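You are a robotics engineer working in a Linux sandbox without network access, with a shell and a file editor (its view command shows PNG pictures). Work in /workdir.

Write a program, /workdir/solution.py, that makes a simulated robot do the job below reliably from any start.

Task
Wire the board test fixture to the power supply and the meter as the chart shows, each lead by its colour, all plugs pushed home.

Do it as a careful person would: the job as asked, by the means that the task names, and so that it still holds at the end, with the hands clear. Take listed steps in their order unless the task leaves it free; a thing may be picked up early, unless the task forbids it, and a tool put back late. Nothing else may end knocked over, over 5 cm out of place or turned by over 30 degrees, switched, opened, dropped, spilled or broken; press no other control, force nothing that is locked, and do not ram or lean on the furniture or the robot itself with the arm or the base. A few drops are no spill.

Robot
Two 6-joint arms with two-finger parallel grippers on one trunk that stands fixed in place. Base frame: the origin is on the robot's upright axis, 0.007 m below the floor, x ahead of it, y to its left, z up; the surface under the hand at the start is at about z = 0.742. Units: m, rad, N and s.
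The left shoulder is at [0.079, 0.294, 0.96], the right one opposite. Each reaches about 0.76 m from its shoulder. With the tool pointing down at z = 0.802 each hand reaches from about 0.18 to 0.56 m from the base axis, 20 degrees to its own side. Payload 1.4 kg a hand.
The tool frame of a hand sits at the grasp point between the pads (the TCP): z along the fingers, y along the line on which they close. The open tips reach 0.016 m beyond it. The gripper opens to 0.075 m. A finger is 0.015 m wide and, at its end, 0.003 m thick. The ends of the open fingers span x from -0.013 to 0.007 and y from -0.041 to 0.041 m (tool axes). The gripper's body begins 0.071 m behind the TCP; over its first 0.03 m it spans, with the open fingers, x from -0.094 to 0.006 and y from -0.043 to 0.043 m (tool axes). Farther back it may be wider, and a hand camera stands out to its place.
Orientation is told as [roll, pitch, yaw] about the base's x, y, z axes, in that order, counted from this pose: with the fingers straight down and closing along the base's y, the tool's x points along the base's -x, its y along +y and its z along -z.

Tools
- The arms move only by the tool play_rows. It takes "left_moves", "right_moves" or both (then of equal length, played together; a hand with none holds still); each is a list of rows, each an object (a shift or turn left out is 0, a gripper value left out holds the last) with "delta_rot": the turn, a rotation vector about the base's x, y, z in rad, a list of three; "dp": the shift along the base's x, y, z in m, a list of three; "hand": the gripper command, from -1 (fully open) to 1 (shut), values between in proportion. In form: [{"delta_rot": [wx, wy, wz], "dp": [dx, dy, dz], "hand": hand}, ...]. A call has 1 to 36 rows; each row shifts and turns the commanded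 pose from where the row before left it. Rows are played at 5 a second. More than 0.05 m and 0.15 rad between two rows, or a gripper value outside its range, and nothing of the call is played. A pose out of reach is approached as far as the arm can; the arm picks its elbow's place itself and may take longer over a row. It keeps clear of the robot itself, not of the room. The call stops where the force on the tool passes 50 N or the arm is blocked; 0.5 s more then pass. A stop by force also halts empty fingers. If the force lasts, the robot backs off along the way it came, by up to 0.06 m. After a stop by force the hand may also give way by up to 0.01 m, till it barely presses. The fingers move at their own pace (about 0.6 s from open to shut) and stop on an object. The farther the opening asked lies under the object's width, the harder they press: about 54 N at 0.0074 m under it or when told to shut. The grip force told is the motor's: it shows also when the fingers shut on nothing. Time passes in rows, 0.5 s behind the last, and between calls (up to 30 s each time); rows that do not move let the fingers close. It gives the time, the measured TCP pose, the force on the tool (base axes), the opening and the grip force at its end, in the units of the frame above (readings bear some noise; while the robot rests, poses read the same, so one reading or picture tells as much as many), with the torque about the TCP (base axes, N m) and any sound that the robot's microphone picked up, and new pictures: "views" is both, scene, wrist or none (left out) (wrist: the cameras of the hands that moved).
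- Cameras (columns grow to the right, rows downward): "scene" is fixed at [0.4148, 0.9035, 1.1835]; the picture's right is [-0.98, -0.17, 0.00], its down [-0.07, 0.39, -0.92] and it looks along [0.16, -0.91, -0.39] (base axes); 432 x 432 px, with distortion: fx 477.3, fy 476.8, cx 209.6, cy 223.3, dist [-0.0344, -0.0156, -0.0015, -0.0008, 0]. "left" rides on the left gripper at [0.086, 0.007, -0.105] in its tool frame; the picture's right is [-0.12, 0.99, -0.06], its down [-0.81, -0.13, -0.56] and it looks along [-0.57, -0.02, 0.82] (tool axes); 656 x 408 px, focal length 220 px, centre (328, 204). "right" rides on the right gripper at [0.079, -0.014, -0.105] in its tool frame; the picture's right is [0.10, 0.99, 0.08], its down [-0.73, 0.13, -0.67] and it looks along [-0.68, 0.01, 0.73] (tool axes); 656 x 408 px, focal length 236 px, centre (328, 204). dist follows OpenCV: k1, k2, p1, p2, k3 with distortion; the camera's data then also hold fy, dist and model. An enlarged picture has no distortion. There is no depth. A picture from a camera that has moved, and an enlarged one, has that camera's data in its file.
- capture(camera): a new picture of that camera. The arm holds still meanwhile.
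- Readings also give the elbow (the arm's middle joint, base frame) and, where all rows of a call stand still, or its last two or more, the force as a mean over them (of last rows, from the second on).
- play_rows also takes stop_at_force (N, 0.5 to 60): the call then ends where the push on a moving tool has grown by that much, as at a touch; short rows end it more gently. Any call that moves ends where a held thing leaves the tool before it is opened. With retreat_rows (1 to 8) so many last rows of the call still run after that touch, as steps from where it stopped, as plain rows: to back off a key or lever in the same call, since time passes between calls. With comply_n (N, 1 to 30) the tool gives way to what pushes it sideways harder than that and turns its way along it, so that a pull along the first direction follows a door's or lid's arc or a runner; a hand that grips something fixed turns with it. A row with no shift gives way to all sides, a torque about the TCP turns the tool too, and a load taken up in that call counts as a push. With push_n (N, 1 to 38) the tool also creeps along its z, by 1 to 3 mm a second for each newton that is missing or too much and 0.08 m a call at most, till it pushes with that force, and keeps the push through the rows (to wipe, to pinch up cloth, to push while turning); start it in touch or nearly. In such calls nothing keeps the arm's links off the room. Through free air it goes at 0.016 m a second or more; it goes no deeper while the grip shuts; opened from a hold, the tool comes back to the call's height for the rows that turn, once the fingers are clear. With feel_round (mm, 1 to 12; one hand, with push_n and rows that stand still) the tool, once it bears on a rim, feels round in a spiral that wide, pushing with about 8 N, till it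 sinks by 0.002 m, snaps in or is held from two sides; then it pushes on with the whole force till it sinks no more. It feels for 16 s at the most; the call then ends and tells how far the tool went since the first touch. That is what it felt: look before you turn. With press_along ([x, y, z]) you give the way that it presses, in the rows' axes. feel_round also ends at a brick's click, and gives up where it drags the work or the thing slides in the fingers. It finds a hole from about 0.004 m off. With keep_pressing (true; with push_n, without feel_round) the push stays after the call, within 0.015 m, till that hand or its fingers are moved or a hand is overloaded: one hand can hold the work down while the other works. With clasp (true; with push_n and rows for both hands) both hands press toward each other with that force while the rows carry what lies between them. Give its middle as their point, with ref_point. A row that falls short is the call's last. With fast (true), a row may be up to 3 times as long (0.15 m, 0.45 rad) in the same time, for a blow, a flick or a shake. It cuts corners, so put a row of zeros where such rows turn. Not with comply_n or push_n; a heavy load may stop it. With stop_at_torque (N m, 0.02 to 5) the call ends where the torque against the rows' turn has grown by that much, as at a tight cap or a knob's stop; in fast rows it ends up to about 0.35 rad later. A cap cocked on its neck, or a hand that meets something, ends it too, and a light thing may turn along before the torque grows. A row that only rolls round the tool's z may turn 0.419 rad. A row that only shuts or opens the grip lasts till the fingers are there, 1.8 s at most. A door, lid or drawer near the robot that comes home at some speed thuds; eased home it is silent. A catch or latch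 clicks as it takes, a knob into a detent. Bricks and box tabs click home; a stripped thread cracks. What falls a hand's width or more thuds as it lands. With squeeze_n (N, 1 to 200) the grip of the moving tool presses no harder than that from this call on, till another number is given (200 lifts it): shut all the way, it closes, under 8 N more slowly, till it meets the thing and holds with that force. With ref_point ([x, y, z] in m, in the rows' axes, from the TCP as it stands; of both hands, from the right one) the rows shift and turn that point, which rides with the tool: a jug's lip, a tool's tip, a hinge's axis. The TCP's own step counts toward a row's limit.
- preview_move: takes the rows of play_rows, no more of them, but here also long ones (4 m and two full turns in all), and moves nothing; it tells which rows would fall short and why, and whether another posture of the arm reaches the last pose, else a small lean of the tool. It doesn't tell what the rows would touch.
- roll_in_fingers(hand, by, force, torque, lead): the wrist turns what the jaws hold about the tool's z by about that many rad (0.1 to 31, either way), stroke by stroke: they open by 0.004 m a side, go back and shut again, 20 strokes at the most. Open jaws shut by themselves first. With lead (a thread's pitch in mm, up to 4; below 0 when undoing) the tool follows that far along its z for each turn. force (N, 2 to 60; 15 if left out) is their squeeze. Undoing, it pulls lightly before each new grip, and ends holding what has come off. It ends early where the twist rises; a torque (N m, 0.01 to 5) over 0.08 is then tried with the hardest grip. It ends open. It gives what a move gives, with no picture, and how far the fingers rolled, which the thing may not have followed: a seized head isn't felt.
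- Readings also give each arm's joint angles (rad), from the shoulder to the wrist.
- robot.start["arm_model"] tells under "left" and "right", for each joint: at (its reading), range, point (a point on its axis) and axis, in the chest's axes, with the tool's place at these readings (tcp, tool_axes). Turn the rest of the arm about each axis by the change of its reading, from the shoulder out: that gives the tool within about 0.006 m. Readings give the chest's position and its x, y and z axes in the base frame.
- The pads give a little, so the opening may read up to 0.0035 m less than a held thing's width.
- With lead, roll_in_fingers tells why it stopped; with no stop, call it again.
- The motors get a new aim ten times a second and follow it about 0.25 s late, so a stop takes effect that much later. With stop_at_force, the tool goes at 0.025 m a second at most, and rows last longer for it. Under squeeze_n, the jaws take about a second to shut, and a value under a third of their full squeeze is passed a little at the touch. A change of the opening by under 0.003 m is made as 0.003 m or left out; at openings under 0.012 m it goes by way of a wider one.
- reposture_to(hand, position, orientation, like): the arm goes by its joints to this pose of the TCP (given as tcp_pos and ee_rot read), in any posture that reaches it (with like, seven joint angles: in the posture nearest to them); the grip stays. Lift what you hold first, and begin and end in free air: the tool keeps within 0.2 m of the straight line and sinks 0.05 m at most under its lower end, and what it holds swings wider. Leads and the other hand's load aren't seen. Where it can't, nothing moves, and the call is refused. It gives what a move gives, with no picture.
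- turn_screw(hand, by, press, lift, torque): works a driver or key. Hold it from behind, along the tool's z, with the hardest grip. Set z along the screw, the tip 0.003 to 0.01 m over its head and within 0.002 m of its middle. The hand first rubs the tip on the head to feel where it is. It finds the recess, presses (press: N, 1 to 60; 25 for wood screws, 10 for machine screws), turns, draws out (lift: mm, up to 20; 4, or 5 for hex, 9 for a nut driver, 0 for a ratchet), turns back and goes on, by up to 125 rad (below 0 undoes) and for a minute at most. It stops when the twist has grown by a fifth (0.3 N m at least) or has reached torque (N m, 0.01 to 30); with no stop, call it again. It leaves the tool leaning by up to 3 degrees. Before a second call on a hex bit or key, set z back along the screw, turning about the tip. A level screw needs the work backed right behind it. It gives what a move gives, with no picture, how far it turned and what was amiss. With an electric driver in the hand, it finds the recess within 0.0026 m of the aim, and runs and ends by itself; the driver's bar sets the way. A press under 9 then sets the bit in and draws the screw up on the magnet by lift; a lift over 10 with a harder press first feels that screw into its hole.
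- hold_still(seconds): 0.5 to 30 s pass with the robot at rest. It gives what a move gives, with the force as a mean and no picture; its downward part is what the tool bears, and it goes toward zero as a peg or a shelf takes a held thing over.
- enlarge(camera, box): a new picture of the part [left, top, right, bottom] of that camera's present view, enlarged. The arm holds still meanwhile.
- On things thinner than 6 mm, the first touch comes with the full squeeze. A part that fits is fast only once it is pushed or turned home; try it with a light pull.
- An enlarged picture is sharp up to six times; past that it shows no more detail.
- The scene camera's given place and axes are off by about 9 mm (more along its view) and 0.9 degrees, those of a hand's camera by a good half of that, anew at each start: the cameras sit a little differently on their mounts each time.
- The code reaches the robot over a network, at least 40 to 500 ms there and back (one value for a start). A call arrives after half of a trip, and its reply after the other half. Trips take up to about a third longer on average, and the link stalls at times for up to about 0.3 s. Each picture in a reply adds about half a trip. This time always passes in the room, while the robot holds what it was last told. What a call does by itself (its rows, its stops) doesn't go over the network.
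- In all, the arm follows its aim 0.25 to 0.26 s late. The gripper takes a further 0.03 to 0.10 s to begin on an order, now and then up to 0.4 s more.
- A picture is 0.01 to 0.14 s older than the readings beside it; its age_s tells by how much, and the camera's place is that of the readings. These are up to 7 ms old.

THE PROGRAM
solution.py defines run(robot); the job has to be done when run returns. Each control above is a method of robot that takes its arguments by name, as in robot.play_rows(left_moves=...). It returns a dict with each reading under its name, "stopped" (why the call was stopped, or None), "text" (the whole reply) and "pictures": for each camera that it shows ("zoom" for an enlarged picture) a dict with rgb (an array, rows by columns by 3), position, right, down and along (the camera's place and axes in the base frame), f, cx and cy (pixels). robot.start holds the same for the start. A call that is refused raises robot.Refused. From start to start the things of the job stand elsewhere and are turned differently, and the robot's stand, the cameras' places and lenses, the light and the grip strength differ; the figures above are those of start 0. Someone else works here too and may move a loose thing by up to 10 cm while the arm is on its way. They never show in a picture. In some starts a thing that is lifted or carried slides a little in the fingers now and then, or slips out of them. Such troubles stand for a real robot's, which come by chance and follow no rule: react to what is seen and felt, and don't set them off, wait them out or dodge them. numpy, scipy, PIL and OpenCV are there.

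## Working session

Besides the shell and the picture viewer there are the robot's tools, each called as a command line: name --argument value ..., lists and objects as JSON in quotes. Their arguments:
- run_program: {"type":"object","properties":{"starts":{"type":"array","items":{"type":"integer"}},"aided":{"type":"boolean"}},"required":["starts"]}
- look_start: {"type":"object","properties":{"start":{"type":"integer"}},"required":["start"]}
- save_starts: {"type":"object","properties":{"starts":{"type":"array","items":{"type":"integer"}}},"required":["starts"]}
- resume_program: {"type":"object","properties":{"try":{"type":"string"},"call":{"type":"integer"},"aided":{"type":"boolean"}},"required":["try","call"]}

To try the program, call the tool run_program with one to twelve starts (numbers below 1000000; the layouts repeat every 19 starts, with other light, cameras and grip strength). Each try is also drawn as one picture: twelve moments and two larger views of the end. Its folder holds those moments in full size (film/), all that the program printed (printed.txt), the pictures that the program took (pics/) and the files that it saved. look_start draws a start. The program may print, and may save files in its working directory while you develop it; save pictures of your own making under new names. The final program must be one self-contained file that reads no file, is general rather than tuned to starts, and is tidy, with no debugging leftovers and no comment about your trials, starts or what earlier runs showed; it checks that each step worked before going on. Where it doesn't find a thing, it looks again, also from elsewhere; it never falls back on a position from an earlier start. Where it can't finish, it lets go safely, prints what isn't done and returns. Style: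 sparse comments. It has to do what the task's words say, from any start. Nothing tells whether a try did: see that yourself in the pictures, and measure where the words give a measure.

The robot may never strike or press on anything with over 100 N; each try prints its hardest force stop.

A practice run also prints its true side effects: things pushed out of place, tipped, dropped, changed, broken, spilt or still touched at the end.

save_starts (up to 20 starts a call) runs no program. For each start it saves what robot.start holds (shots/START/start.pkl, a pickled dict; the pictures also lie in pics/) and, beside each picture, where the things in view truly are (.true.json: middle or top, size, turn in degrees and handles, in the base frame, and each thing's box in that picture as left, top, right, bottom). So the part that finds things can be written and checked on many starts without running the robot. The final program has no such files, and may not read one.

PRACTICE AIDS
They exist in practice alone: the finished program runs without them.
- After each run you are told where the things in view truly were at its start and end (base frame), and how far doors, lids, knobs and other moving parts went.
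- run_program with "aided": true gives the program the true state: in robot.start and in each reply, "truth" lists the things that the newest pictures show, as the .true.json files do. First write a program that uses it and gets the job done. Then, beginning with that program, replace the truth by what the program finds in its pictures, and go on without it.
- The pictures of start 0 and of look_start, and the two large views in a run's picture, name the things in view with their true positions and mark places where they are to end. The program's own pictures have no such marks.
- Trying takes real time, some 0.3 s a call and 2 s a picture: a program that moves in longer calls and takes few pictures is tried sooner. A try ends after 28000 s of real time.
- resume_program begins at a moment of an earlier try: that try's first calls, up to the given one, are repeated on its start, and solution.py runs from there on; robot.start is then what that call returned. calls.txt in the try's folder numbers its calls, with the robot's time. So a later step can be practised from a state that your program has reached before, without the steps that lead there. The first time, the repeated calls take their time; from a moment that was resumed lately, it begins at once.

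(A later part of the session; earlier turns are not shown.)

```bash
cd /workdir && cat src/80_plan.py src/85_hands.py
```

```text
# ---------------------------------------------------------------- choosing grips

PAD = np.array([(x, z) for z in range(-10, 17) for x in np.linspace(z - 21, 6, 20)]) * MM
# How far behind the front face a grip's cover ends: two hands fit on the body with a gap between them.
COVER = {"front": 9.5 * MM, "rear": 13.5 * MM}
OTHER_END = {"front": "rear", "rear": "front"}
ROLLS = np.arange(4) * 90 * DEG
STANDOFF = 50 * MM
GAPE = 18 * MM


def hold_for(end, angle, roll, cover=None, depth=None):
    """A plug's pose in the tool's frame, its axis turned by the angle from the fingers' toward the camera."""
    along, across = np.array([np.sin(angle), np.cos(angle)]), np.array([np.cos(angle), -np.sin(angle)])
    w = PAD @ across
    middle = 10 * MM * across[1] if depth is None else w.min() + depth if angle > 0 else w.max() - depth
    band = PAD[abs(w - middle) < 7 * MM] @ along
    x, z = along * ((band.max() if end == "rear" else band.min()) + (cover or COVER[end])) + across * middle
    return pose(ry(angle) @ rz(roll), (x, 0, z))


def cover_of(arm):
    x, y, z = apply(inverse(arm.hold), np.insert(PAD, 1, arm.hold[1, 3], axis=1)).T
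    band = z[np.hypot(x, y) < np.hypot(x, y).min() + 7 * MM]
    return -(band.max() if arm.end == "rear" else band.min())


def span(plug, hold):
    """The plug's size between the pads."""
    return plug.size[int(abs(hold[1, 1]) > abs(hold[1, 0]))]


def fingertips(tools, opening):
    return apply(tools, [(x * MM, y * (opening + 5 * MM), 16 * MM) for x in (-5, 6) for y in (-0.5, 0.5)])


def backed(hold, end, distance):
    """Where the plug is in the tool's frame when the open hand has drawn back from it and from its cord."""
    way = UP + hold[:3, 2] * (1 if end == "rear" else -1)
    return shifted(hold, distance * unit([1, 0, 0.6] if end == "rear" and hold[2, 2] > 0.7 else way))


def raised(tool, height):
    return shifted(tool, height * unit(2 * UP - tool[:3, 2]))


def squared(hold):
    """The hold once the pads have centred the plug and rolled it flat against them."""
    roll = np.round(np.arctan2(hold[1, 0], hold[1, 1]) / ROLLS[1]) * ROLLS[1]
    return pose(ry(np.arctan2(hold[0, 2], hold[2, 2])) @ rz(roll), hold[:3, 3] * [1, 0, 1])


def wound_up(arm, q, hold):
    """The postures that the arm is told to take as it pushes a plug in."""
    return q + np.outer([0, 8, 16, 24, 32], arm.winding(q, hold[:3, 3]))


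def insertion(rig, arm, plug, hold):
    """The cost and the pose in its socket of the best way to push a plug in with this hold, or None."""
    home = plug.T if plug.standing else rig.bench.seat(plug)
    seats = home @ pose(rz(np.arange(0, 360, 360 if plug.standing else 10 if plug.kind == "banana" else 180) * DEG))
    tools = seats @ inverse(hold)
    low, high = arm.solve(np.array([tools, shifted(tools, 0.04 * UP)]))
    ease = np.minimum(arm.ease(low), arm.ease(high))
    eyes = apply(tools, arm.mount[:3, 3])
    costs = (0.08 / np.clip(ease, 0.01, 0.4) + 0.2 * unit(eyes - home[:3, 3]) @ rig.bench.seat(plug)[:3, 1]
             + 0.3 * abs(low[:, 4] - np.pi / 2) + 0.5 * rig.space.hides(home[:3, 3] + 2 * MM * UP, eyes))
    for i in sorted(np.flatnonzero(ease > 0.06), key=lambda i: costs[i]):
        wound = wound_up(arm, low[i], hold)
        strain = length((wound[-1] - low[i])[3:])
        if (strain < 0.5 and arm.ease(wound).min() > 0.03 and arm.leeway(wound).min() > 4 * MM
                and rig.fits(arm, low[i], span(plug, hold) + 8 * MM) and rig.room(arm, high[i], 0.02) > 8 * MM):
            return costs[i] + strain + 9 * strain ** 2, seats[i]
    return None


def sweep(arm, plug, hold, end):
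    """A hand's balls in the plug's frame as it opens and draws back, the wider the farther they are from the plug."""
    balls = np.array([carried(inverse(backed(hold, end, back * STANDOFF)), arm.hand(span(plug, hold) + wider * GAPE, True))
                      for back, wider in ((0, 0), (0, 1), (0.25, 1), (0.6, 1), (1, 1))])
    balls[..., 3] += 0.07 * np.maximum(length(balls[..., :3] + 0.01 * UP) - 0.02, 0)
    return balls


def compatible(a, b):
    return all(min(apart(a[0], j), apart(i, b[0])) > MM for i, j in zip(a, b))


def rate_grips(rig, plug):
    """For each arm and end of a plug: the cost, angle and roll of the grips that lead on to the socket."""
    grips = {}
    for arm in rig.arms:
        rear = [(way[0], angle, roll + half) for angle in np.array([6, 14, 22, 30, 38]) * DEG for roll in ROLLS[:2]
                for way in [insertion(rig, arm, plug, hold_for("rear", angle, roll))] if way for half in (0, np.pi)]
        taking = [(cost, sweep(arm, plug, hold_for("rear", *grip), "rear")) for cost, *grip in sorted(rear)]
        front = []
        for (cost, angle), roll in itertools.product(((0.65, 100), (0.55, 180), (0.5, -160), (0.5, -135), (0.55, -105)), ROLLS):
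            giving = sweep(rig.other(arm), plug, hold_for("front", angle * DEG, roll), "front")
            best = list(itertools.islice((cost for cost, balls in taking if compatible(giving, balls)), 3))
            if best:
                front.append((cost + np.mean(best) + 0.2 * (3 - len(best)), angle * DEG, roll))
        grips[arm, "rear"], grips[rig.other(arm), "front"] = rear, front
    return grips


def meeting(rig, giver, plug, given, end, cover=None):
    """How the other hand can take that end of a plug: the grip's cost, both postures and the hold, or None."""
    taker, draw, loops = rig.other(giver), rig.random.uniform, rig.bench.loops()
    giving = sweep(giver, plug, given, OTHER_END[end])
    holds = [(cost, hold_for(end, angle, roll, cover)) for cost, angle, roll in plug.grips[taker, end]]
    holds = [(cost, hold) for cost, hold in holds if compatible(giving, sweep(taker, plug, hold, end))]
    goal = (plug.mate.T if plug.mate.home else rig.bench.seat(plug))[:2, 3]
    way = plug.T[:2, 3] - goal
    near = np.r_[goal + way * min(0.9, 0.24 / (length(way) + MM)), rig.bench.z + 0.11]
    for count, scatter, ceiling in ((8000, 0.08, 0.24), (40000, 0.15, 0.32)) if holds else ():
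        places = np.c_[near[:2] + rig.random.normal(0, scatter, (count, 2)), rig.bench.z + draw(0.07, ceiling, count)]
        R = attitude(heading(places - giver.shoulder) + draw(-2.4, 2.4, count), draw(-1.4, 1.7, count), draw(-1.4, 1.4, count))
        poses = pose(R @ given[:3, :3], places)
        q = giver.joints(poses @ inverse(given))
        keep = np.flatnonzero((giver.ease(q) > 0.2) & (plug.slack(poses) > 0) & (rig.bench.inside(places) > 0.07)
                              & (rig.space.distance(places) > 0.05) & (apart(carried(poses, plug.balls), loops) > 0.01))
        poses, q = poses[keep], q[keep]
        base = (8 * length(poses[:, :3, 3] - near) + 0.15 * length(q - giver.q) + 0.1 / np.minimum(giver.ease(q), 0.6)
                + 0.4 * np.maximum(-poses[:, 2, 2], 0))
        options = []
        for cost, hold in holds:
            tools = poses @ inverse(hold)
            ease = taker.ease(taker.joints(tools))
            from_above = unit(apply(tools, taker.mount[:3, 3]) - poses[:, :3, 3])[:, 2]
            costs = base + 2 * cost + 0.1 / np.clip(ease, 0.01, 0.6) - 0.4 * from_above + 100 * (ease < 0.2)
            options += [(costs[i], cost, poses[i], hold) for i in np.argsort(costs)[:100] if ease[i] > 0.2]
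        options.sort(key=lambda option: option[0])
        for first in range(0, len(options), 50):
            _, costs, T, chosen = map(np.array, zip(*options[first:first + 50]))
            a = giver.solve(T @ inverse(np.array([[given], [backed(given, OTHER_END[end], STANDOFF)]])))
            b = taker.solve(T @ inverse(np.array([chosen, [backed(hold, end, STANDOFF) for hold in chosen]])))
            good = (giver.ease(a) > 0.12) & (taker.ease(b) > 0.12)
            a, b = np.nan_to_num(a), np.nan_to_num(b)
            room = np.min([rig.room(giver, a, 0.03, others=taker.links(b[0])), apart(giver.balls(a), loops) + ROOM,
                           rig.room(taker, b, 0.03, others=giver.links(a[0])), apart(taker.balls(b), loops) + ROOM], axis=0)
            for i in np.flatnonzero((good & (room > ROOM)).all(axis=0)):
                return costs[i], a[0, i], b[1, i], chosen[i]
    return None


def litter(bench, plug, views):
    """Points beside a lying plug at which the views show something else."""
    middle, taken, free = apply(plug.T, MIDDLE), False, False
    for view in views:
        own = plug.fit([view], plug.T, spreads(2, 1))[0]
        view.T = shifted(view.T, middle - apply(own, MIDDLE))
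        points, bare, maps = colour_maps(bench, view, middle, 0.036, 1.5 * MM)
        bare &= ~screened(view.eye, points, carried(plug.T, plug.balls * [1, 1, 1, 1.35]))
        taken |= bare & (sum(maps.values()) > 0.5)
        free |= bare & (sum(maps.values()) < 0.3)
    return points[taken & ~free]


def ways_to_grip(rig, plug, things, skew):
    """Cost, arm, end, hold and opening of grips on a lying plug, with the hand turned off square by the skew."""
    ground = min(rig.bench.ground(apply(plug.T, MIDDLE)), apply(plug.T, plug.parts[0])[:, 2].min())
    for end, roll, lean in itertools.product(COVER, ROLLS, np.arange(-24, 25, 12) * DEG):
        depth = plug.size[int(abs(np.sin(roll)) > 0.5)] / 2
        holds = np.array([hold_for(end, a, roll, None, depth if abs(np.sin(a)) > 0.7 else None)
                          for a in np.arange(-175, 180, 10) * DEG])
        pivot, width = pose(p=apply(plug.T, -(5 if end == "front" else 20) * MM * UP)), span(plug, holds[0])
        tools = pivot @ pose(rz(skew)) @ inverse(pivot) @ plug.T @ inverse(holds @ pose(rz(lean)))
        tools = tools[tools[:, 2, 2] < -0.5]
        for arm, (gape, narrow) in itertools.product(rig.arms, ((16 * MM, 0), (10 * MM, 0.2), (6 * MM, 0.5))):
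            opening = width + gape + 0.015 * abs(skew)
            lift = np.maximum(ground - fingertips(tools, opening)[..., 2].min(axis=1) - MM, 0)
            x, y, z = np.moveaxis(apply(inverse(tools), things), -1, 0)
            crowd = ((x < 8 * MM) & (x > z - 23 * MM) & (abs(y) < opening / 2 + 4 * MM)).sum(axis=1)
            ease = arm.ease(arm.joints(tools))
            costs = (narrow + 0.3 * np.sqrt(crowd) + 1.5 * abs(lean) + 2 * abs(skew) + 200 * lift
                     + 0.06 / np.clip(ease, 0.01, 0.4) + 1.5 * (1 + tools[:, 2, 2]))
            for i in np.flatnonzero((ease > 0.06) & (lift < 3 * MM)):
                yield costs[i], arm, end, inverse(shifted(tools[i], lift[i] * UP)) @ plug.T, opening


def choose_grip(rig, plug, views, whim):
    """The arm, end, hold and opening with which to pick a plug up; whim is how much chance has a say."""
    things, dead_end = litter(rig.bench, plug, views), 5.0
    options = [option for skew in (0, 20, -20, 40, -40) for option in ways_to_grip(rig, plug, things, skew * DEG)]
    onward = {(rig.other(arm), OTHER_END[end]): min(grips, default=[dead_end])[0] for (arm, end), grips in plug.grips.items()}
    hopes = [cost + onward[arm, end] + rig.random.normal(0, whim) for cost, arm, end, _, _ in options]
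    best, least, tried = None, np.inf, set()
    for i in np.argsort(hopes):
        _, arm, end, hold, opening = options[i]
        if hopes[i] > least - 0.1 or len(tried) > 14:
            break
        key, tool = (arm, end, (squared(hold)[:3, :3].round(1) + 0).tobytes()), plug.T @ inverse(hold)
        if key in tried or rig.space.clearance(carried(tool, arm.hand(opening)[:21])) < 0:
            continue
        q = arm.solve(np.array([raised(tool, height) for height in (4 * MM, 0.04)]))
        if arm.ease(q).min() > 0.06 and rig.fits(arm, q[0], opening) and rig.room(arm, q[1], opening) > 4 * MM:
            tried.add(key)
            plan = meeting(rig, arm, plug, squared(hold), OTHER_END[end])
            total = hopes[i] - onward[arm, end] + (plan[0] if plan else dead_end)
            if total < least:
                best, least = options[i][1:], total
    if best is None:
        raise Trouble("no hand can get at the plug")
    return best
# ---------------------------------------------------------------- picking up and handing over

def gripping(arm, plug, hold):
    return -2.8 * MM < arm.opening - span(plug, hold) < 0.8 * MM


def shift_between(A, B):
    """How far the plug's ends lie apart in two poses."""
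    ends = np.outer([-0.026, 0.005], UP)
    return length(apply(A, ends) - apply(B, ends)).max()


def refit(view, plug, T, spread, tool):
    """A held plug's pose and credit, allowing that it may have slid or swung between the fingers of that tool."""
    slides = [pose(p=slide * MM * UP) for slide in (0, -6, 6)]
    _, best, score = best_fit([view], [(plug, T @ slide, 0.04 * bool(i)) for i, slide in enumerate(slides)], spread)
    if score < 0.55:
        pivot = tool @ pose(p=0.01 * UP)
        swings = [pivot @ pose(ry(angle * DEG)) @ inverse(pivot) for angle in range(-75, 76, 15)]
        _, moved, _ = best_fit([view], [(plug, swing @ T, 0) for swing in swings], 1.5 * spread)
        _, moved, better = best_fit([view], [(plug, moved @ slide, 0) for slide in slides], spread)
        if better > max(score + 0.12, 0.5):
            return moved, better
    return best if score > 0.3 else T, score


def inspect(rig, arm):
    """See how the plug sits in the fingers."""
    if not gripping(arm, arm.plug, arm.hold):
        raise Trouble("the plug has slipped out of the fingers")
    T, closing = arm.tool @ arm.hold, abs(arm.hold[1, :3])
    T, _ = refit(close_up(rig, arm, T), arm.plug, T, spreads(2.5 - 1.7 * closing, 1.2 + 5 * closing), arm.tool)
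    arm.hold = inverse(arm.tool) @ T


def grasp(rig, plug, arm, end, hold, opening):
    def look_again(doubt):
        upright = abs(plug.T[2, :3])
        spread = spreads(doubt * (1 - 0.7 * upright), 1 + 2 * upright)
        _, T, score = best_fit([close_up(rig, arm, plug.T)], [(plug, plug.T, 0)], spread)
        if score < 0.4:
            raise Trouble("the plug is no longer where it was")
        plug.T = T
        return T @ inverse(hold)

    tool = plug.T @ inverse(hold)
    above = arm.solve(raised(tool, 0.04))
    rig.make_way(rig.other(arm), arm.balls(above))
    rig.travel(arm, above, opening)
    rig.glide(arm, raised(tool, 0.018), 2)
    tool = look_again(3)
    ground = apply(plug.T, plug.parts[0])[:, 2].min()
    # Touching the table with the fingertips gives the deepest grip, and the plug's true height.
    touch = fingertips(tool, opening)[:, 2].min() < ground + 1.5 * MM and ground < rig.bench.ground(plug.T[:3, 3]) + 3 * MM
    rig.glide(arm, shifted(tool, -2.5 * MM * touch * UP), pace=0.1)
    plug.T = shifted(plug.T, touch * np.clip((arm.tool - tool)[2, 3], -2 * MM, 2 * MM) * UP)
    tool = look_again(1.5)
    if length((tool - arm.tool)[:3, 3] @ tool[:3, :3] * [1, 0.5, 1]) > 1.3 * MM:
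        rig.settle(arm, shifted(tool, 2 * MM * touch * UP), 0.01 * UP, MM)
        rig.glide(arm, shifted(tool, -MM * touch * UP), 0.6)
    rig.grip(arm, 0)
    say("grip", arm.opening)
    if not gripping(arm, plug, hold):
        raise Trouble("the fingers did not close on the plug")
    arm.plug, arm.hold, arm.end = plug, squared(hold), end


def hand_over(rig, giver):
    """The other hand takes the plug by its free end."""
    taker, plug, end = rig.other(giver), giver.plug, OTHER_END[giver.end]
    for _ in range(3):
        cover = cover_of(giver) + COVER[end] - COVER[giver.end]
        cover = min(cover, COVER[end]) if end == "front" else max(cover, COVER[end])
        plan, planned = abs(cover - COVER[end]) < 5 * MM and meeting(rig, giver, plug, giver.hold, end, cover), giver.hold
        if not plan:
            raise Trouble("the other hand can't take the plug")
        _, offer, wait, hold = plan
        rig.make_way(taker, giver.balls(offer))
        rig.travel(giver, offer)
        rig.glide(giver, giver.true_tool(offer))
        rig.travel(taker, wait, span(plug, hold) + GAPE)
        inspect(rig, giver)
        if shift_between(planned, giver.hold) < 3 * MM:
            break
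    T = giver.tool @ giver.hold
    for back, shake, doubt in ((22 * MM, 2, 3), (0, 1.3, 1.5)):
        rig.glide(taker, T @ inverse(backed(hold, end, back)), shake)
        T, _ = refit(close_up(rig, taker, T), plug, T, spreads(doubt, doubt), giver.tool)
    if shift_between(taker.tool @ hold, T) > 1.2 * MM:
        rig.glide(taker, T @ inverse(hold))
    rig.grip(taker, 0)
    say("take", taker.opening)
    taker.hold, taker.end = hold, end
    keeper = taker if gripping(taker, plug, hold) else giver
    leaver = rig.other(keeper)
    keeper.plug, leaver.plug = plug, None
    rig.grip(leaver, span(plug, leaver.hold) + GAPE)
    rig.glide(leaver, leaver.tool @ leaver.hold @ inverse(backed(leaver.hold, leaver.end, STANDOFF)), 0, 0.25)
    inspect(rig, keeper)


def lay_down(rig, arm):
    """Put the held plug on a free part of the table."""
    bench, plug, count, draw = rig.bench, arm.plug, 4000, rig.random.uniform
    here = arm.tool[:3, 3]
    places = np.c_[here[:2] + rig.random.normal(0, 0.12, (count, 2)), np.full(count, bench.z + 0.012)]
    tools = pose(attitude(heading(places - arm.shoulder) + draw(-1.5, 1.5, count), draw(-0.5, 0.7, count)), places)
    low = np.vstack([apply(arm.hold, np.vstack(plug.parts)[::5]), np.insert(PAD[-20:], 1, 0, axis=1)])
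    tools[:, 2, 3] += bench.z + 2 * MM - apply(tools, low)[..., 2].min(axis=1)
    free = np.min([rig.space.distance(places, floor=False), bench.inside(places) - 0.03, places[:, 0] - 0.22], axis=0)
    for other in bench.plugs:
        if other is not plug:
            free = np.minimum(free, length(places - other.T[:3, 3]) + 0.02)
    ease = arm.ease(arm.joints(tools))
    toward = ((tools @ arm.hold)[:, :3, 2] * unit(arm.shoulder - places)).sum(axis=1)
    costs = length(places - here) - 8 * np.minimum(free, 0.07) - 0.2 * np.minimum(ease, 0.4) - 0.05 * toward
    for i in np.argsort(costs):
        if free[i] > 0.02 and ease[i] > 0.12 and plug.slack(tools[i]) > 0.02:
            q = arm.solve(np.array([raised(tools[i], height) for height in (0, 0.04)]))
            if arm.ease(q).min() > 0.08 and rig.fits(arm, q[0], 0.03) and rig.room(arm, q[1], 0.03) > 0.01:
                rig.make_way(rig.other(arm), arm.balls(q[1]))
                rig.travel(arm, q[1])
                rig.glide(arm, tools[i])
                return


def let_go(rig):
    """Lay down what is held, open both hands and draw them back."""
    for arm in sorted(rig.arms, key=lambda arm: bool(arm.plug)):
        if arm.plug:
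            if arm.opening > 2 * MM and not arm.plug.standing:
                with contextlib.suppress(Trouble):
                    lay_down(rig, arm)
            arm.plug.T, arm.plug = arm.tool @ arm.hold, None
        if rig.reply[arm.side + "_grip_force"] > 3:
            rig.grip(arm, max(arm.opening + 0.01, IDLE))
        with contextlib.suppress(Trouble):
            if rig.room(arm, arm.q, others=rig.obstacles(arm)) < 0.01:
                rig.withdraw(arm, 0.07)
```

```bash
cd /workdir && cat src/88_insert.py src/95_run.py dev/dbg.py dev/full.py
```

```text
# ---------------------------------------------------------------- plugging in

FLEX = 0.12 * MM
PUSHES = (7, 12, 17, 21, 25, 30, 35, 39)


def socket_view(rig, arm, plug):
    """A picture of the plug's socket. Where the print round it shows, the picture's pose is corrected by that."""
    panel, place = rig.bench.panels[plug.socket[0]], rig.bench.seat(plug)[:3, 3]
    view = rig.look(arm, place + 0.012 * UP, length(place - arm.true_camera(arm.q)[:3, 3]) / 0.06)
    clarity, _, pixel = register(view, panel, panel.frame(rig.bench), place, 0.012)
    view.anchored = clarity > CLEAR
    say("socket", (pixel - view.project(place)) * length(place - view.eye) / view.f, arm.side, round(clarity, 1))
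    if view.anchored:
        ray = view.rays(pixel)
        view.T = pose(view.T[:3, :3], place - ray * ((place - view.eye) @ ray))
    return view


def refind(rig, panel, point):
    """Look for an instrument that may have been moved."""
    for attempt in range(3):
        middle = apply(panel.frame(rig.bench), [0, 0, 0.02])
        arm = min(rig.arms, key=lambda arm: length(arm.shoulder - middle) + bool(arm.plug))
        slant = unit(UP + rig.random.normal(0, 0.2 * attempt, 3))
        if rig.face(arm, middle + ring(0.07, 0), (0.24, 0.45), lambda directions, q: directions @ slant, 0.6):
            if rig.bench.follow(rig.look(arm), panel, point):
                return


def line_up(rig, arm, whim):
    """Bring the plug just over its socket and measure it there with both cameras.

    Returns its pose when home and its pose in its hand's camera, or None if the hand must take it differently.
    """
    plug, helper, panel = arm.plug, rig.other(arm), rig.bench.panels[arm.plug.socket[0]]
    for _ in range(4):
        way, planned, place = insertion(rig, arm, plug, arm.hold), arm.hold, panel.place
        if way is None:
            return None
        home, socket = way[1], panel.sockets[plug.socket[1]]
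        q = arm.solve(shifted(home, np.outer([0.1, 0.085, 0.07, 0.055, 0.04], UP)) @ inverse(arm.hold))
        above = next((q for q in q if arm.ease(q) > 0.06 and rig.room(arm, q) > 0.012), q[-1])
        rig.make_way(helper, arm.balls(np.array([above, q[-1]])).reshape(-1, 4))
        rig.travel(arm, above)
        inspect(rig, arm)
        if not rig.bench.follow(rig.look(arm, home[:3, 3], 2.2), panel, socket):
            refind(rig, panel, socket)
        if shift_between(planned, arm.hold) > 4 * MM or panel.place is not place:
            continue
        rig.glide(arm, shifted(home, (plug.metal + 7 * MM) * UP) @ inverse(arm.hold), 2, 0.25)
        points = home[:3, 3] + np.vstack([np.outer(np.linspace(5 * MM, plug.metal + 0.014, 12), UP), ring(0.02, 8 * MM)[::3]])
        eyes, views = [arm.true_camera(arm.q)[:3, 3]], []

        def liking(directions, q):
            alike = (directions @ unit(eyes - home[:3, 3]).T).max(axis=1)
            return rig.random.normal(0, whim, len(q)) - np.maximum(alike - 0.4, 0) - abs(directions[:, 2] - 0.6)

        while len(eyes) < 3 and not views and rig.face(helper, points, (0.2, 0.45), liking, 0.85):
            view = socket_view(rig, helper, plug)
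            eyes.append(view.eye)
            views += [view] * int(view.anchored)
        rig.make_way(helper, arm.balls(wound_up(arm, arm.q, arm.hold)).reshape(-1, 4), 0.03)
        views.append(socket_view(rig, arm, plug))
        guess = views[-1].T @ inverse(arm.true_mount()) @ arm.hold
        plays = [0.2 * MM if view.anchored else 2 * MM for view in views]
        _, T, score = best_fit(views, [(plug, guess, 0)], spreads(1.5, 2.5), plays)
        if views[0].anchored:
            T = T if score > 0.25 else guess
            return home, inverse(arm.tool) @ T, inverse(views[-1].T) @ T
    raise Trouble("could not line the plug up")


def stir(rig, arm, home, hold):
    """Circle the tip just over the panel, to move any cord off the socket."""
    tool = shifted(home, (arm.plug.metal + MM) * UP) @ inverse(hold)
    rig.glide(arm, tool)
    radii = np.minimum(np.arange(1, 31) * 0.7 * MM, 14 * MM)
    path = arm.solve(shifted(tool, rz(np.arange(30) * 35 * DEG)[..., 0] * radii[:, None]))
    path = path[(arm.ease(path) > 0.03) & (arm.leeway(np.nan_to_num(path)) > 4 * MM)]
    rig.play(arm, np.vstack([path + np.outer((-1) ** np.arange(len(path)), STICTION), arm.solve(tool)]))


def poise(rig, arm, home, hold, in_camera):
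    """Steer the tip to the very mouth of the socket. Returns the hold as seen there, and the aim's offset."""
    plug = arm.plug
    hover = shifted(home, (plug.metal + 2 * MM) * UP)
    rig.glide(arm, hover @ inverse(hold))
    view = socket_view(rig, arm, plug)
    if view.anchored:
        _, T, score = best_fit([view], [(plug, view.T @ in_camera, 0)], spreads(0.4, 0.6))
        hold = inverse(arm.tool) @ (T if score > 0.25 else view.T @ in_camera)
    return hold, rig.settle(arm, hover @ inverse(hold), apply(hold, plug.metal * UP), 0.45 * MM)


def push(rig, arm, home, hold, offset):
    """Push the plug down, harder and harder until it snaps in. Returns how far from home it then seems to be."""
    plug, tip = arm.plug, apply(hold, arm.plug.metal * UP)

    def depth():
        return apply(inverse(home) @ arm.tool, tip)[2]

    def press(depths, forces):
        """The joints' aims are wound up so that the force goes straight down."""
        q = arm.solve(shifted(home, offset + np.outer(plug.metal - depths, UP)) @ inverse(hold)) + np.zeros((len(forces), 1))
        if not np.isfinite(q).all():
            raise Trouble(f"out of the {arm.side} arm's reach")
        shake = np.r_[(-1) ** np.arange(len(q) - 1), 0]
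        rig.play(arm, q + np.outer(forces, arm.winding(q[0], tip)) + np.outer(shake, STICTION))

    say("hover", apply(inverse(home) @ arm.tool, tip), offset)
    plug.standing, reached, force = True, depth(), 3
    try:
        press(np.maximum(np.array([-1, 0, 1, 1, 1, 1]) * MM, reached), [0, 0, 1, 2, 3, 3])
        for force in PUSHES:
            press(min(depth() + MM, plug.metal + FLEX * force), [force - 2] + [force] * 4)
            say(force, apply(inverse(home) @ arm.tool, tip), arm.force)
            reached = min(depth() - FLEX * force, plug.metal - 0.1 * MM)
            if "snap" in rig.heard or (force > (15 if plug.kind == "banana" else 24) and reached < 1.5 * MM):
                break
    except Trouble:
        force = 0 if rig.reply["stopped"] else max(force - 5, 0)
    snapped = "snap" in rig.heard
    press(np.linspace(depth(), reached, 6), force * np.linspace(0.9, 0, 6) ** 2)
    return 0.0 if snapped or "snap" in rig.heard else plug.metal - reached


def release(rig, arm, home, proud):
    """Let go of a plug that stands in its socket."""
    plug = arm.plug
    plug.T, plug.home, arm.plug = shifted(home, proud * UP), proud == 0, None
    rig.grip(arm, span(plug, arm.hold) + 0.012)
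    rig.withdraw(arm, 0.09)
    rig.bench.furnish()


def insert(rig, arm):
    """Plug in what the arm holds and let go of it. False if it takes another grip."""
    plug = arm.plug
    for attempt in range(4):
        lined = line_up(rig, arm, 0.1 * attempt)
        if lined is None:
            return False
        home, hold, in_camera = lined
        if attempt % 2:
            stir(rig, arm, home, hold)
        aim = shifted(home, np.r_[rig.random.normal(0, 0.3 * MM * (attempt > 1), 2), 0])
        hold, offset = poise(rig, arm, aim, hold, in_camera)
        proud = push(rig, arm, aim, hold, offset)
        if proud < 0.45 * plug.metal:
            release(rig, arm, home, proud)
            return True
        rig.glide(arm, shifted(home, (plug.metal + 0.01) * UP) @ inverse(hold), 0, 0.06)
        plug.standing = False
    return False


def examine(rig, plug):
    """Look whether a plug stands in its socket, and whether it is home."""
    seat = rig.bench.seat(plug)
    home = pose(rz(heading(plug.T[:3, 1]) - np.pi / 2) @ DOWN, seat[:3, 3])
    points, heights = home[:3, 3] + np.vstack([ring(0.011, 8 * MM)[::2], ring(0.011, 0.02)[::2]]), []
    for attempt in range(5):
        slant = unit(UP - rz(2.4 * attempt) @ seat[:3, 1])
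        for arm in sorted(rig.arms, key=lambda arm: length(arm.shoulder - home[:3, 3] - 0.1 * slant)):
            if rig.face(arm, points, (0.19, 0.3), lambda directions, q: directions @ slant, 0.7):
                break
        else:
            continue
        view = socket_view(rig, arm, plug)
        spread, play = spreads(np.array([0.2, 0.2, 2]), np.array([1, 1, 8])), [0.2 * MM if view.anchored else 2 * MM]
        T, shown = max((plug.fit([view], shifted(home, rise * plug.metal * UP), spread, play) for rise in (0, 0.3, 0.6)),
                       key=lambda fit: fit[1][0] - 8 * abs(fit[0] - home)[2, 3])
        note("examine", plug, [view], home, T, shown)
        if shown[0] * plug.purity(view, T) > 0.42:
            heights.append((T - home)[2, 3])
            if min(heights) < MM or len(heights) > 2:
                break
    plug.T = shifted(home, min(heights, default=0) * UP)
    plug.standing, plug.home = bool(heights), min(heights, default=1) < MM
    rig.bench.furnish()


def push_again(rig, plug, whim):
    """Take hold of a plug that stands proud in its socket, and push it home."""
    holds = [hold_for("rear", angle * DEG, roll) for angle in (8, 18, 28) for roll in ROLLS]
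    ways = [(way[0] + rig.random.normal(0, whim), arm, hold) for arm in rig.arms for hold in holds
            for way in [insertion(rig, arm, plug, hold)] if way]
    if not ways:
        raise Trouble("no hand can get at the plug")
    _, arm, hold = min(ways, key=lambda way: way[0])
    grasp(rig, plug, arm, "rear", hold, span(plug, hold) + 0.014)
    home = pose(plug.T[:3, :3], rig.bench.seat(plug)[:3, 3])
    hold = inverse(arm.tool) @ shifted(home, (plug.T - home)[2, 3] * UP)
    release(rig, arm, home, push(rig, arm, home, hold, np.zeros(3)))
# ---------------------------------------------------------------- the job

def connect(rig, plug, whim):
    """Pick a plug up, pass it between the hands until one holds it from behind, and plug it in."""
    plug.grips = rate_grips(rig, plug)
    if not any(plug.grips.values()):
        raise Trouble("its socket is out of reach")
    views = find(rig, plug)
    reach = length((rig.bench.seat(plug) - plug.mate.T)[:3, 3] + 0.1 * UP)
    plug.tether = LEAD if plug.mate.home else max(LEAD, reach + 0.02)
    arm, *grip = choose_grip(rig, plug, views, whim)
    grasp(rig, plug, arm, *grip)
    rig.withdraw(arm)
    inspect(rig, arm)
    for _ in range(7):
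        arm = next(arm for arm in rig.arms if arm.plug)
        stage(rig, arm)
        if arm.end == "rear" and arm.hold[2, 2] > 0.6 and 4 * MM < cover_of(arm) < 20 * MM and insert(rig, arm):
            return
        hand_over(rig, arm)
    raise Trouble("the plug did not go in")


def list_plugs(rig, wiring):
    """The plugs in the order of work: the leads nearest the instruments first, each to its nearer socket first."""
    bench, leads = rig.bench, []
    for colour, sockets in wiring.items():
        a, b = (Plug(colour, socket, bench.scale) for socket in sockets)
        a.mate, b.mate = b, a
        a.T = b.T = glimpse(rig, a)
        leads.append(sorted((a, b), key=lambda plug: length((bench.seat(plug) - plug.T)[:3, 3])))
    leads.sort(key=lambda lead: (lead[0].kind == "banana", abs(apply(inverse(bench.row()), lead[0].T[:3, 3])[0])))
    return [plug for lead in leads for plug in lead]


def work_on(rig, plug, whim):
    """One try at bringing a plug home."""
    stage(rig, plug)
    try:
        let_go(rig)
        if plug.standing:
            examine(rig, plug)
        if not plug.home:
            (push_again if plug.standing else connect)(rig, plug, whim)
    except Trouble as trouble:
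        print(f"{plug}: {trouble}")


def wire(rig):
    plugs = rig.bench.plugs
    for turn_number in range(3):
        for plug, attempt in itertools.product(plugs, range(4)):
            if not plug.home:
                work_on(rig, plug, 0.12 * (attempt + turn_number))
        let_go(rig)
        for plug in sorted(plugs, key=lambda plug: plug.T[1, 3]):
            if plug.standing:
                examine(rig, plug)
        if all(plug.home for plug in plugs):
            return


def run(robot):
    rig = Rig(robot)
    rig.bench.plugs = list_plugs(rig, survey(rig))
    wire(rig)
from sol import *
import pickle, time
np.set_printoptions(precision=4, suppress=True, linewidth=200)
class Spy:
    def __init__(s, robot):
        s.r = robot; s.start = robot.start; s.Refused = robot.Refused; s.n = 0; s.truth = robot.start.get('truth'); s.all = {}
    def __getattr__(s, name):
        def f(**k):
            s.n += 1; r = getattr(s.r, name)(**k)
            if r.get('truth'):
                s.truth = r['truth']
                for t in s.truth: s.all[(t['name'], tuple(np.round(t['centre'], 2)))] = t
            x = [l for l in r['text'].split('\n') if not l.startswith(('t:', 'left_', 'right_', 'chest', 'head', 'taken', 'left joints', 'right joints')) and 'times; it has' not in l and 'stops so far' not in l]
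            if x: print('   #', s.n, x)
            return r
        return f
def thing(T, name, i=0): return [t for t in T if name in t['name']][i]
def tool_at(p, yaw=0, tilt=0, lean=0): return pose(rz(yaw * DEG) @ ry(-tilt * DEG) @ rx(lean * DEG) @ DOWN, p)
def save_rig(rig, extra=None):
    r = rig.robot; rig.robot = None; sg = rig.bench.sightings; rig.bench.sightings = []; P = rig.bench.panels
    rig.bench.panels = {n: p.place for n, p in P.items()}
    reply, rig.reply = rig.reply, {k: v for k, v in rig.reply.items() if k != 'pictures'}
    for a in rig.arms: a.lens.smooth = a.lens.rgb = None
    pickle.dump((rig, extra), open(f'rig{r.n}.pkl', 'wb')); rig.robot = r; rig.bench.sightings = sg; rig.bench.panels = P; print('saved at', r.n)
def load_rig(robot, run, n):
    rig, extra = pickle.load(open(f'/workdir/runs/{run}/rig{n}.pkl', 'rb'))
    if robot: rig.robot = Spy(robot); rig.robot.n = n
    for k, place in rig.bench.panels.items(): rig.bench.panels[k] = Panel(k); rig.bench.panels[k].place = place
    return rig, extra
def truth_map(rig, T):
    A = np.array([thing(T, n)['centre'][:2] for n in CASES]); B = np.array([rig.bench.panels[n].place[:2] for n in CASES])
    a = (A - A.mean(0)) @ [1, 1j]; b = (B - B.mean(0)) @ [1, 1j]; R = rz(np.angle((b * a.conj()).sum()))
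    return pose(R, np.r_[B.mean(0), rig.bench.z] - R @ np.r_[A.mean(0), thing(T, 'fixture')['foot_top_z'][0]])
def plug_truth(rig, a, name):
    rig.robot.capture(camera=a.side)
    t = min([t for t in rig.robot.truth if name in t['name']], key=lambda t: np.linalg.norm(apply(rig.W, t['centre']) - a.tool[:3, 3]))
    print('  n', rig.robot.n, 'plug', t['centre'], 'in tool', (apply(inverse(a.tool) @ rig.W, t['centre']) * 1000).round(1), 'yaw', t['yaw'], 'tilt', t['tilt'], 'tool tilt', round(np.arccos(-a.tool[2, 2]) / DEG, 1), 'w', a.opening, 'F', a.force, rig.reply[a.side + '_grip_force'])
    return t
def strip(v):
    import copy; v = copy.copy(v); v.side = v.arm.side; v.tool = v.arm.true_tool(v.q); v.arm = None; v.grey = v.smooth = None; return v
def unstrip(v): v.smooth = blur(np.float32(v.rgb), .7); v.grey = v.rgb.max(axis=2).astype(np.float32); return v
def tri(pairs):
    A = np.zeros((3, 3)); b = np.zeros(3)
    for v, uv in pairs:
        d = v.rays(uv); M = np.eye(3) - np.outer(d, d); A += M; b += M @ v.T[:3, 3]
    return np.linalg.solve(A, b)
def show(name, ims, cols=1):
    H = max(i.shape[0] for i in ims); W = max(i.shape[1] for i in ims)
    ims = [np.dstack([i] * 3) if i.ndim == 2 else i for i in ims]
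    ims = [np.pad(np.clip(i, 0, 255).astype(np.uint8), ((0, H - i.shape[0]), (0, W - i.shape[1]), (0, 0))) for i in ims]
    while len(ims) % cols: ims.append(ims[0] * 0)
    cv2.imwrite(f'/workdir/v/{name}.png', np.vstack([np.hstack(ims[i:i + cols]) for i in range(0, len(ims), cols)])[..., ::-1])
import glob
def datas():
    for f in sorted(glob.glob('/workdir/runs/*/data.pkl')): yield f.split('/')[-2], pickle.load(open(f, 'rb'))
def rig_of(run): return load_rig(None, run, int(glob.glob(f'/workdir/runs/{run}/rig*.pkl')[0].split('rig')[-1][:-4]))[0]
def overlay(v, plug, T, size=300, out=300, T0=None):
    k = out / size; c = v.project(apply(T, [0, 0, -.008])); im = cv2.resize(cv2.getRectSubPix(v.rgb, (size, size), tuple(np.clip(c,0,v.size-1))), (out, out), interpolation=cv2.INTER_CUBIC if k > 1 else cv2.INTER_AREA); c=np.clip(c,0,v.size-1)
    for TT, col in ((T0, (0, 0, 255)), (T, (0, 255, 0))):
        if TT is None: continue
        for u in np.int32(np.round((v.project(apply(TT, plug.outline(v, TT)[0])) - c) * k + (out - 1) / 2)):
            if 0 <= u.min() and u.max() < out: im[u[1], u[0]] = col
    return im
def lying(p, h): return pose(rz(h) @ ry(np.pi / 2), p) @ pose(p=(0, 0, .012))
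WIRING={'red':[('supply','PLUS'),('fixture','PLUS')],'black':[('supply','MINUS'),('fixture','MINUS')],'white':[('supply','USB'),('fixture','CHARGE')],'yellow':[('meter','VOLTS'),('fixture','PROBE')]}
def mkplugs(rig):
    out=[]
    for c,ss in WIRING.items():
        a,b=[Plug(c,s,rig.bench.scale) for s in ss]; a.mate,b.mate=b,a; out+=[a,b]
    return out
def hs(h): return f'a{np.arctan2(h[0,2],h[2,2])/DEG:.0f} r{np.arctan2(h[1,0],h[1,1])/DEG:.0f} p{(h[:3,3]*1e3).round(1)}'
import sol
LOG=[]
def hook(name, plug, views, T0, T, shown):
    d=gap(pose(), inverse(T0)@T); print(f'  {len(LOG)} {name} {plug.colour} d',(d[:3]*1e3).round(1),(d[3:]/DEG).round(1),'q',shown.round(2))
    LOG.append((name,plug.colour,plug.socket,[strip(v) for v in views],T0,T,shown)); pickle.dump(LOG[-1],open(f'fit{len(LOG)-1:03d}.pkl','wb'))
sol.HOOK=hook
def fits(run,sel=None,cols=6,out=210,scale=1.0):
    ims=[]
    try: scale=rig_of(run).bench.scale
    except Exception: pass
    for f in sorted(glob.glob(f'/workdir/runs/{run}/fit*.pkl')):
        if sel is not None and int(f[-7:-4]) not in sel: continue
        name,c,s,vs,T0,T,q=pickle.load(open(f,'rb')); pl=Plug(c,s,scale)
        for v in vs:
            unstrip(v); im=overlay(v,pl,T,int(min(400,.075*v.f/length(v.eye-T[:3,3]))),out)[::-1,::-1].copy(); cv2.putText(im,f'{f[-7:-4]} {name} {v.side[0]}',(2,12),0,.4,(255,255,0)); ims.append(im)
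    show('a',ims,cols)
def true_plug(rig,p,pick=0):
    T=list(rig.robot.all.values()) or rig.T0; W=rig.W
    c=[t for t in rig.T0 if t['name']==p.colour+' plug' and (p.kind=='banana' or (t['size'][0]>.0142)==(p.kind=='USB'))]
    t=sorted(c,key=lambda t:t['centre'][1])[pick]; return lying(apply(W,t['centre']),(t['yaw']+90)*DEG)@pose(rz(np.pi))

import builtins, sys, traceback
VERB=open('log.txt','w') if '/runs/' in __import__('os').getcwd() or not __import__('os').getcwd().startswith('/workdir') else sys.stdout
def log(*a): builtins.print(*a,file=VERB,flush=True)
def both(*a): builtins.print(*a); log(*a)
print=log
def say(a,p,*r): log('   ',a,(np.array(p)*1e3).round(1),*r)
def stage(rig,x):
    if isinstance(x,Plug): both(f'@{rig.robot.n} t{rig.reply["t"]:.0f} {x.colour[0]}>{x.socket[0][0]}{x.socket[1]}')
    else: log(f' @{rig.robot.n}',x.side,x.end,hs(x.hold),'w',x.opening,'cover',round(cover_of(x)*1e3,1))
    save_rig(rig)
sol.say,sol.stage,sol.print=say,stage,both
import json
def picmap(run):
    calls=[l.split() for l in open(f'/workdir/runs/{run}/calls.txt') if l[:1].isdigit()]
    pc=[int(c[0]) for c in calls if c[3] in('enlarge','capture')]
    fs=sorted([f for f in glob.glob(f'/workdir/runs/{run}/pics/*.png') if '/000_' not in f],key=lambda f:int(f.split('/')[-1].split('_')[0]))
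    return dict(zip(pc[-len(fs):],fs[-len(pc):]))
def rig_before(run,call):
    ns=sorted(int(f.split('rig')[-1][:-4]) for f in glob.glob(f'/workdir/runs/{run}/rig*.pkl')); return load_rig(None,run,max([n for n in ns if n<=call] or ns[:1]))[0]
def view_of(run,call,rig=None,side=None):
    rig=rig or rig_before(run,call)
    f=picmap(run)[call]; d=json.load(open(f[:-4]+'.json')); d['rgb']=cv2.imread(f)[...,::-1].copy(); v=View(d)
    side=side or ('left' if 'left' in f else 'right' if 'right' in f else None)
    arms=[a for a in rig.arms if a.side==side] or sorted(rig.arms,key=lambda a:(a.ease(a.joints(v.read@inverse(a.mount)))<0,not a.plug))
    a=v.arm=arms[0]; v.q=a.joints(v.read@inverse(a.mount)); v.T=a.true_camera(v.q); v.balls=a.balls(v.q,fine=True); return v
def run(robot):
    t0=time.time(); r=Spy(robot); rig=Rig(r); rig.bench.plugs=list_plugs(rig,survey(rig))
    try: wire(rig)
    except Exception: both(traceback.format_exc()[-500:])
    both('HOME',sum(p.home for p in rig.bench.plugs),'real',round(time.time()-t0)); save_rig(rig)
```

```bash
cd /workdir && ls /tmp/*.pkl; ls runs; ls dev; cat dev/t15.py; ls runs/025_start23 | head -80; ls shots | head -40
```

```text
/tmp/fits.pkl
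002_start1
003_start10
004_start12
005_start13
005_start5
006_start12
007_start12
008_start10
009_start10
010_start10
011_start10
012_start10
013_start10
014_start10
015_start10
016_start10
017_start10
018_start19
018_start21
019_start19
019_start21
020_start19
020_start21
020_start29
020_start30
020_start33
020_start35
021_start21
021_start22
021_start25
021_start30
021_start33
021_start36
022_start25
023_start25
024_start23
025_start23
025_start5
026_start0
027_start0
base.py
chart.npy
dbg.py
e1.py
e10.py
e2.py
e3.py
e4.py
e5.py
e6.py
e7.py
e8.py
e9.py
full.py
mkchart.py
mkpanel.py
mkpanel2.py
mkpanel3.py
panels.pkl
panels2.pkl
poses.pkl
prints.py
sol.py
t.py
t10.py
t11.py
t12.py
t13.py
t14.py
t15.py
t2.py
t3.py
t4.py
t5.py
t6.py
t7.py
t8.py
t9.py
x1.py
from dbg import *
R=pickle.load(open('/tmp/fits.pkl','rb')); hit=[];fa=[];miss=[];ims=[]; t0=time.time(); k=0
for n,D in datas():
    b=rig_of(n).bench; b.table[1][1]=min(b.table[1][1],-.18)
    for v in D['survey'][:4]+D['tiles']:
        unstrip(v); c=apply(b.row(),[-.3 if v.side=='left' else .3,0,0])
        for col in (('red','black') if v.side=='left' else ('white','yellow')):
            F=likely_plugs(b,v,c,col); k+=1; used=set()
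            for i,f in enumerate(F):
                T,q=max((Plug(col,s,b.scale).fit([v],f,spreads(np.array([1,3,3]),np.array([8,2,4]))) for s in WIRING[col][:1+(col=='white')]),key=lambda x:credit(x[1])); T[3,0]=credit(q); F[i]=T
            F.sort(key=lambda f:-f[3,0])
            for nn,pl,T,_,_ in R:
                if nn!=n or pl.colour!=col: continue
                P=apply(T,[[0,0,z] for z in(-.04,-.026,-.013,0,.01)]); d=[length(apply(f,[0,0,-.013])-P[2]) for f in F]; used|={i for i,x in enumerate(d) if x<.02}
                if not(v.shows(P,3).all() and not screened(v.eye,P,v.balls).any() and not b.space.hides(v.eye,P).any() and unit(v.eye-P[2])[2]>.5): continue
                if F and min(d)<.012:
                    i=np.argmin(d); hit.append((F[i][3,0],i,d[i]*1e3,abs(wrap(2*(heading(F[i][:3,2])-heading(T[:3,2]))))/2/DEG,F[i][:3,2]@T[:3,2]<0))
                else: miss.append((n,col)); ims.append(cv2.resize(cv2.getRectSubPix(v.rgb,(80,80),tuple(v.project(P[2]))),(160,160)))
            fa+=[(F[i][3,0],overlay(v,Plug(col,WIRING[col][0],1),pose(F[i][:3,:3],F[i][:3,3]),80,160)) for i in range(len(F)) if i not in used]
print(k,(time.time()-t0)/k,len(hit),miss); print(np.percentile(np.array(hit,float),[0,5,50,95,100],axis=0)); fa.sort(key=lambda x:-x[0]); print(len(fa),np.array([f[0] for f in fa[:200:10]])); ims+=[f[1] for f in fa[:48:2]]
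if ims: show('a',ims,8)
calls.txt
film
film.png
fit000.pkl
fit001.pkl
fit002.pkl
fit003.pkl
fit004.pkl
fit005.pkl
fit006.pkl
fit007.pkl
fit008.pkl
fit009.pkl
fit010.pkl
fit011.pkl
fit012.pkl
fit013.pkl
fit014.pkl
fit015.pkl
fit016.pkl
fit017.pkl
fit018.pkl
fit019.pkl
fit020.pkl
fit021.pkl
fit022.pkl
fit023.pkl
fit024.pkl
fit025.pkl
fit026.pkl
fit027.pkl
fit028.pkl
fit029.pkl
fit030.pkl
fit031.pkl
fit032.pkl
fit033.pkl
fit034.pkl
fit035.pkl
fit036.pkl
fit037.pkl
fit038.pkl
fit039.pkl
fit040.pkl
fit041.pkl
fit042.pkl
fit043.pkl
fit044.pkl
fit045.pkl
fit046.pkl
fit047.pkl
fit048.pkl
fit049.pkl
fit050.pkl
fit051.pkl
fit052.pkl
fit053.pkl
fit054.pkl
fit055.pkl
fit056.pkl
fit057.pkl
fit058.pkl
fit059.pkl
fit060.pkl
fit061.pkl
fit062.pkl
fit063.pkl
fit064.pkl
fit065.pkl
fit066.pkl
fit067.pkl
fit068.pkl
fit069.pkl
fit070.pkl
fit071.pkl
fit072.pkl
fit073.pkl
fit074.pkl
fit075.pkl
fit076.pkl
0
1
10
11
12
13
14
15
16
17
18
2
3
4
5
6
7
8
9
```

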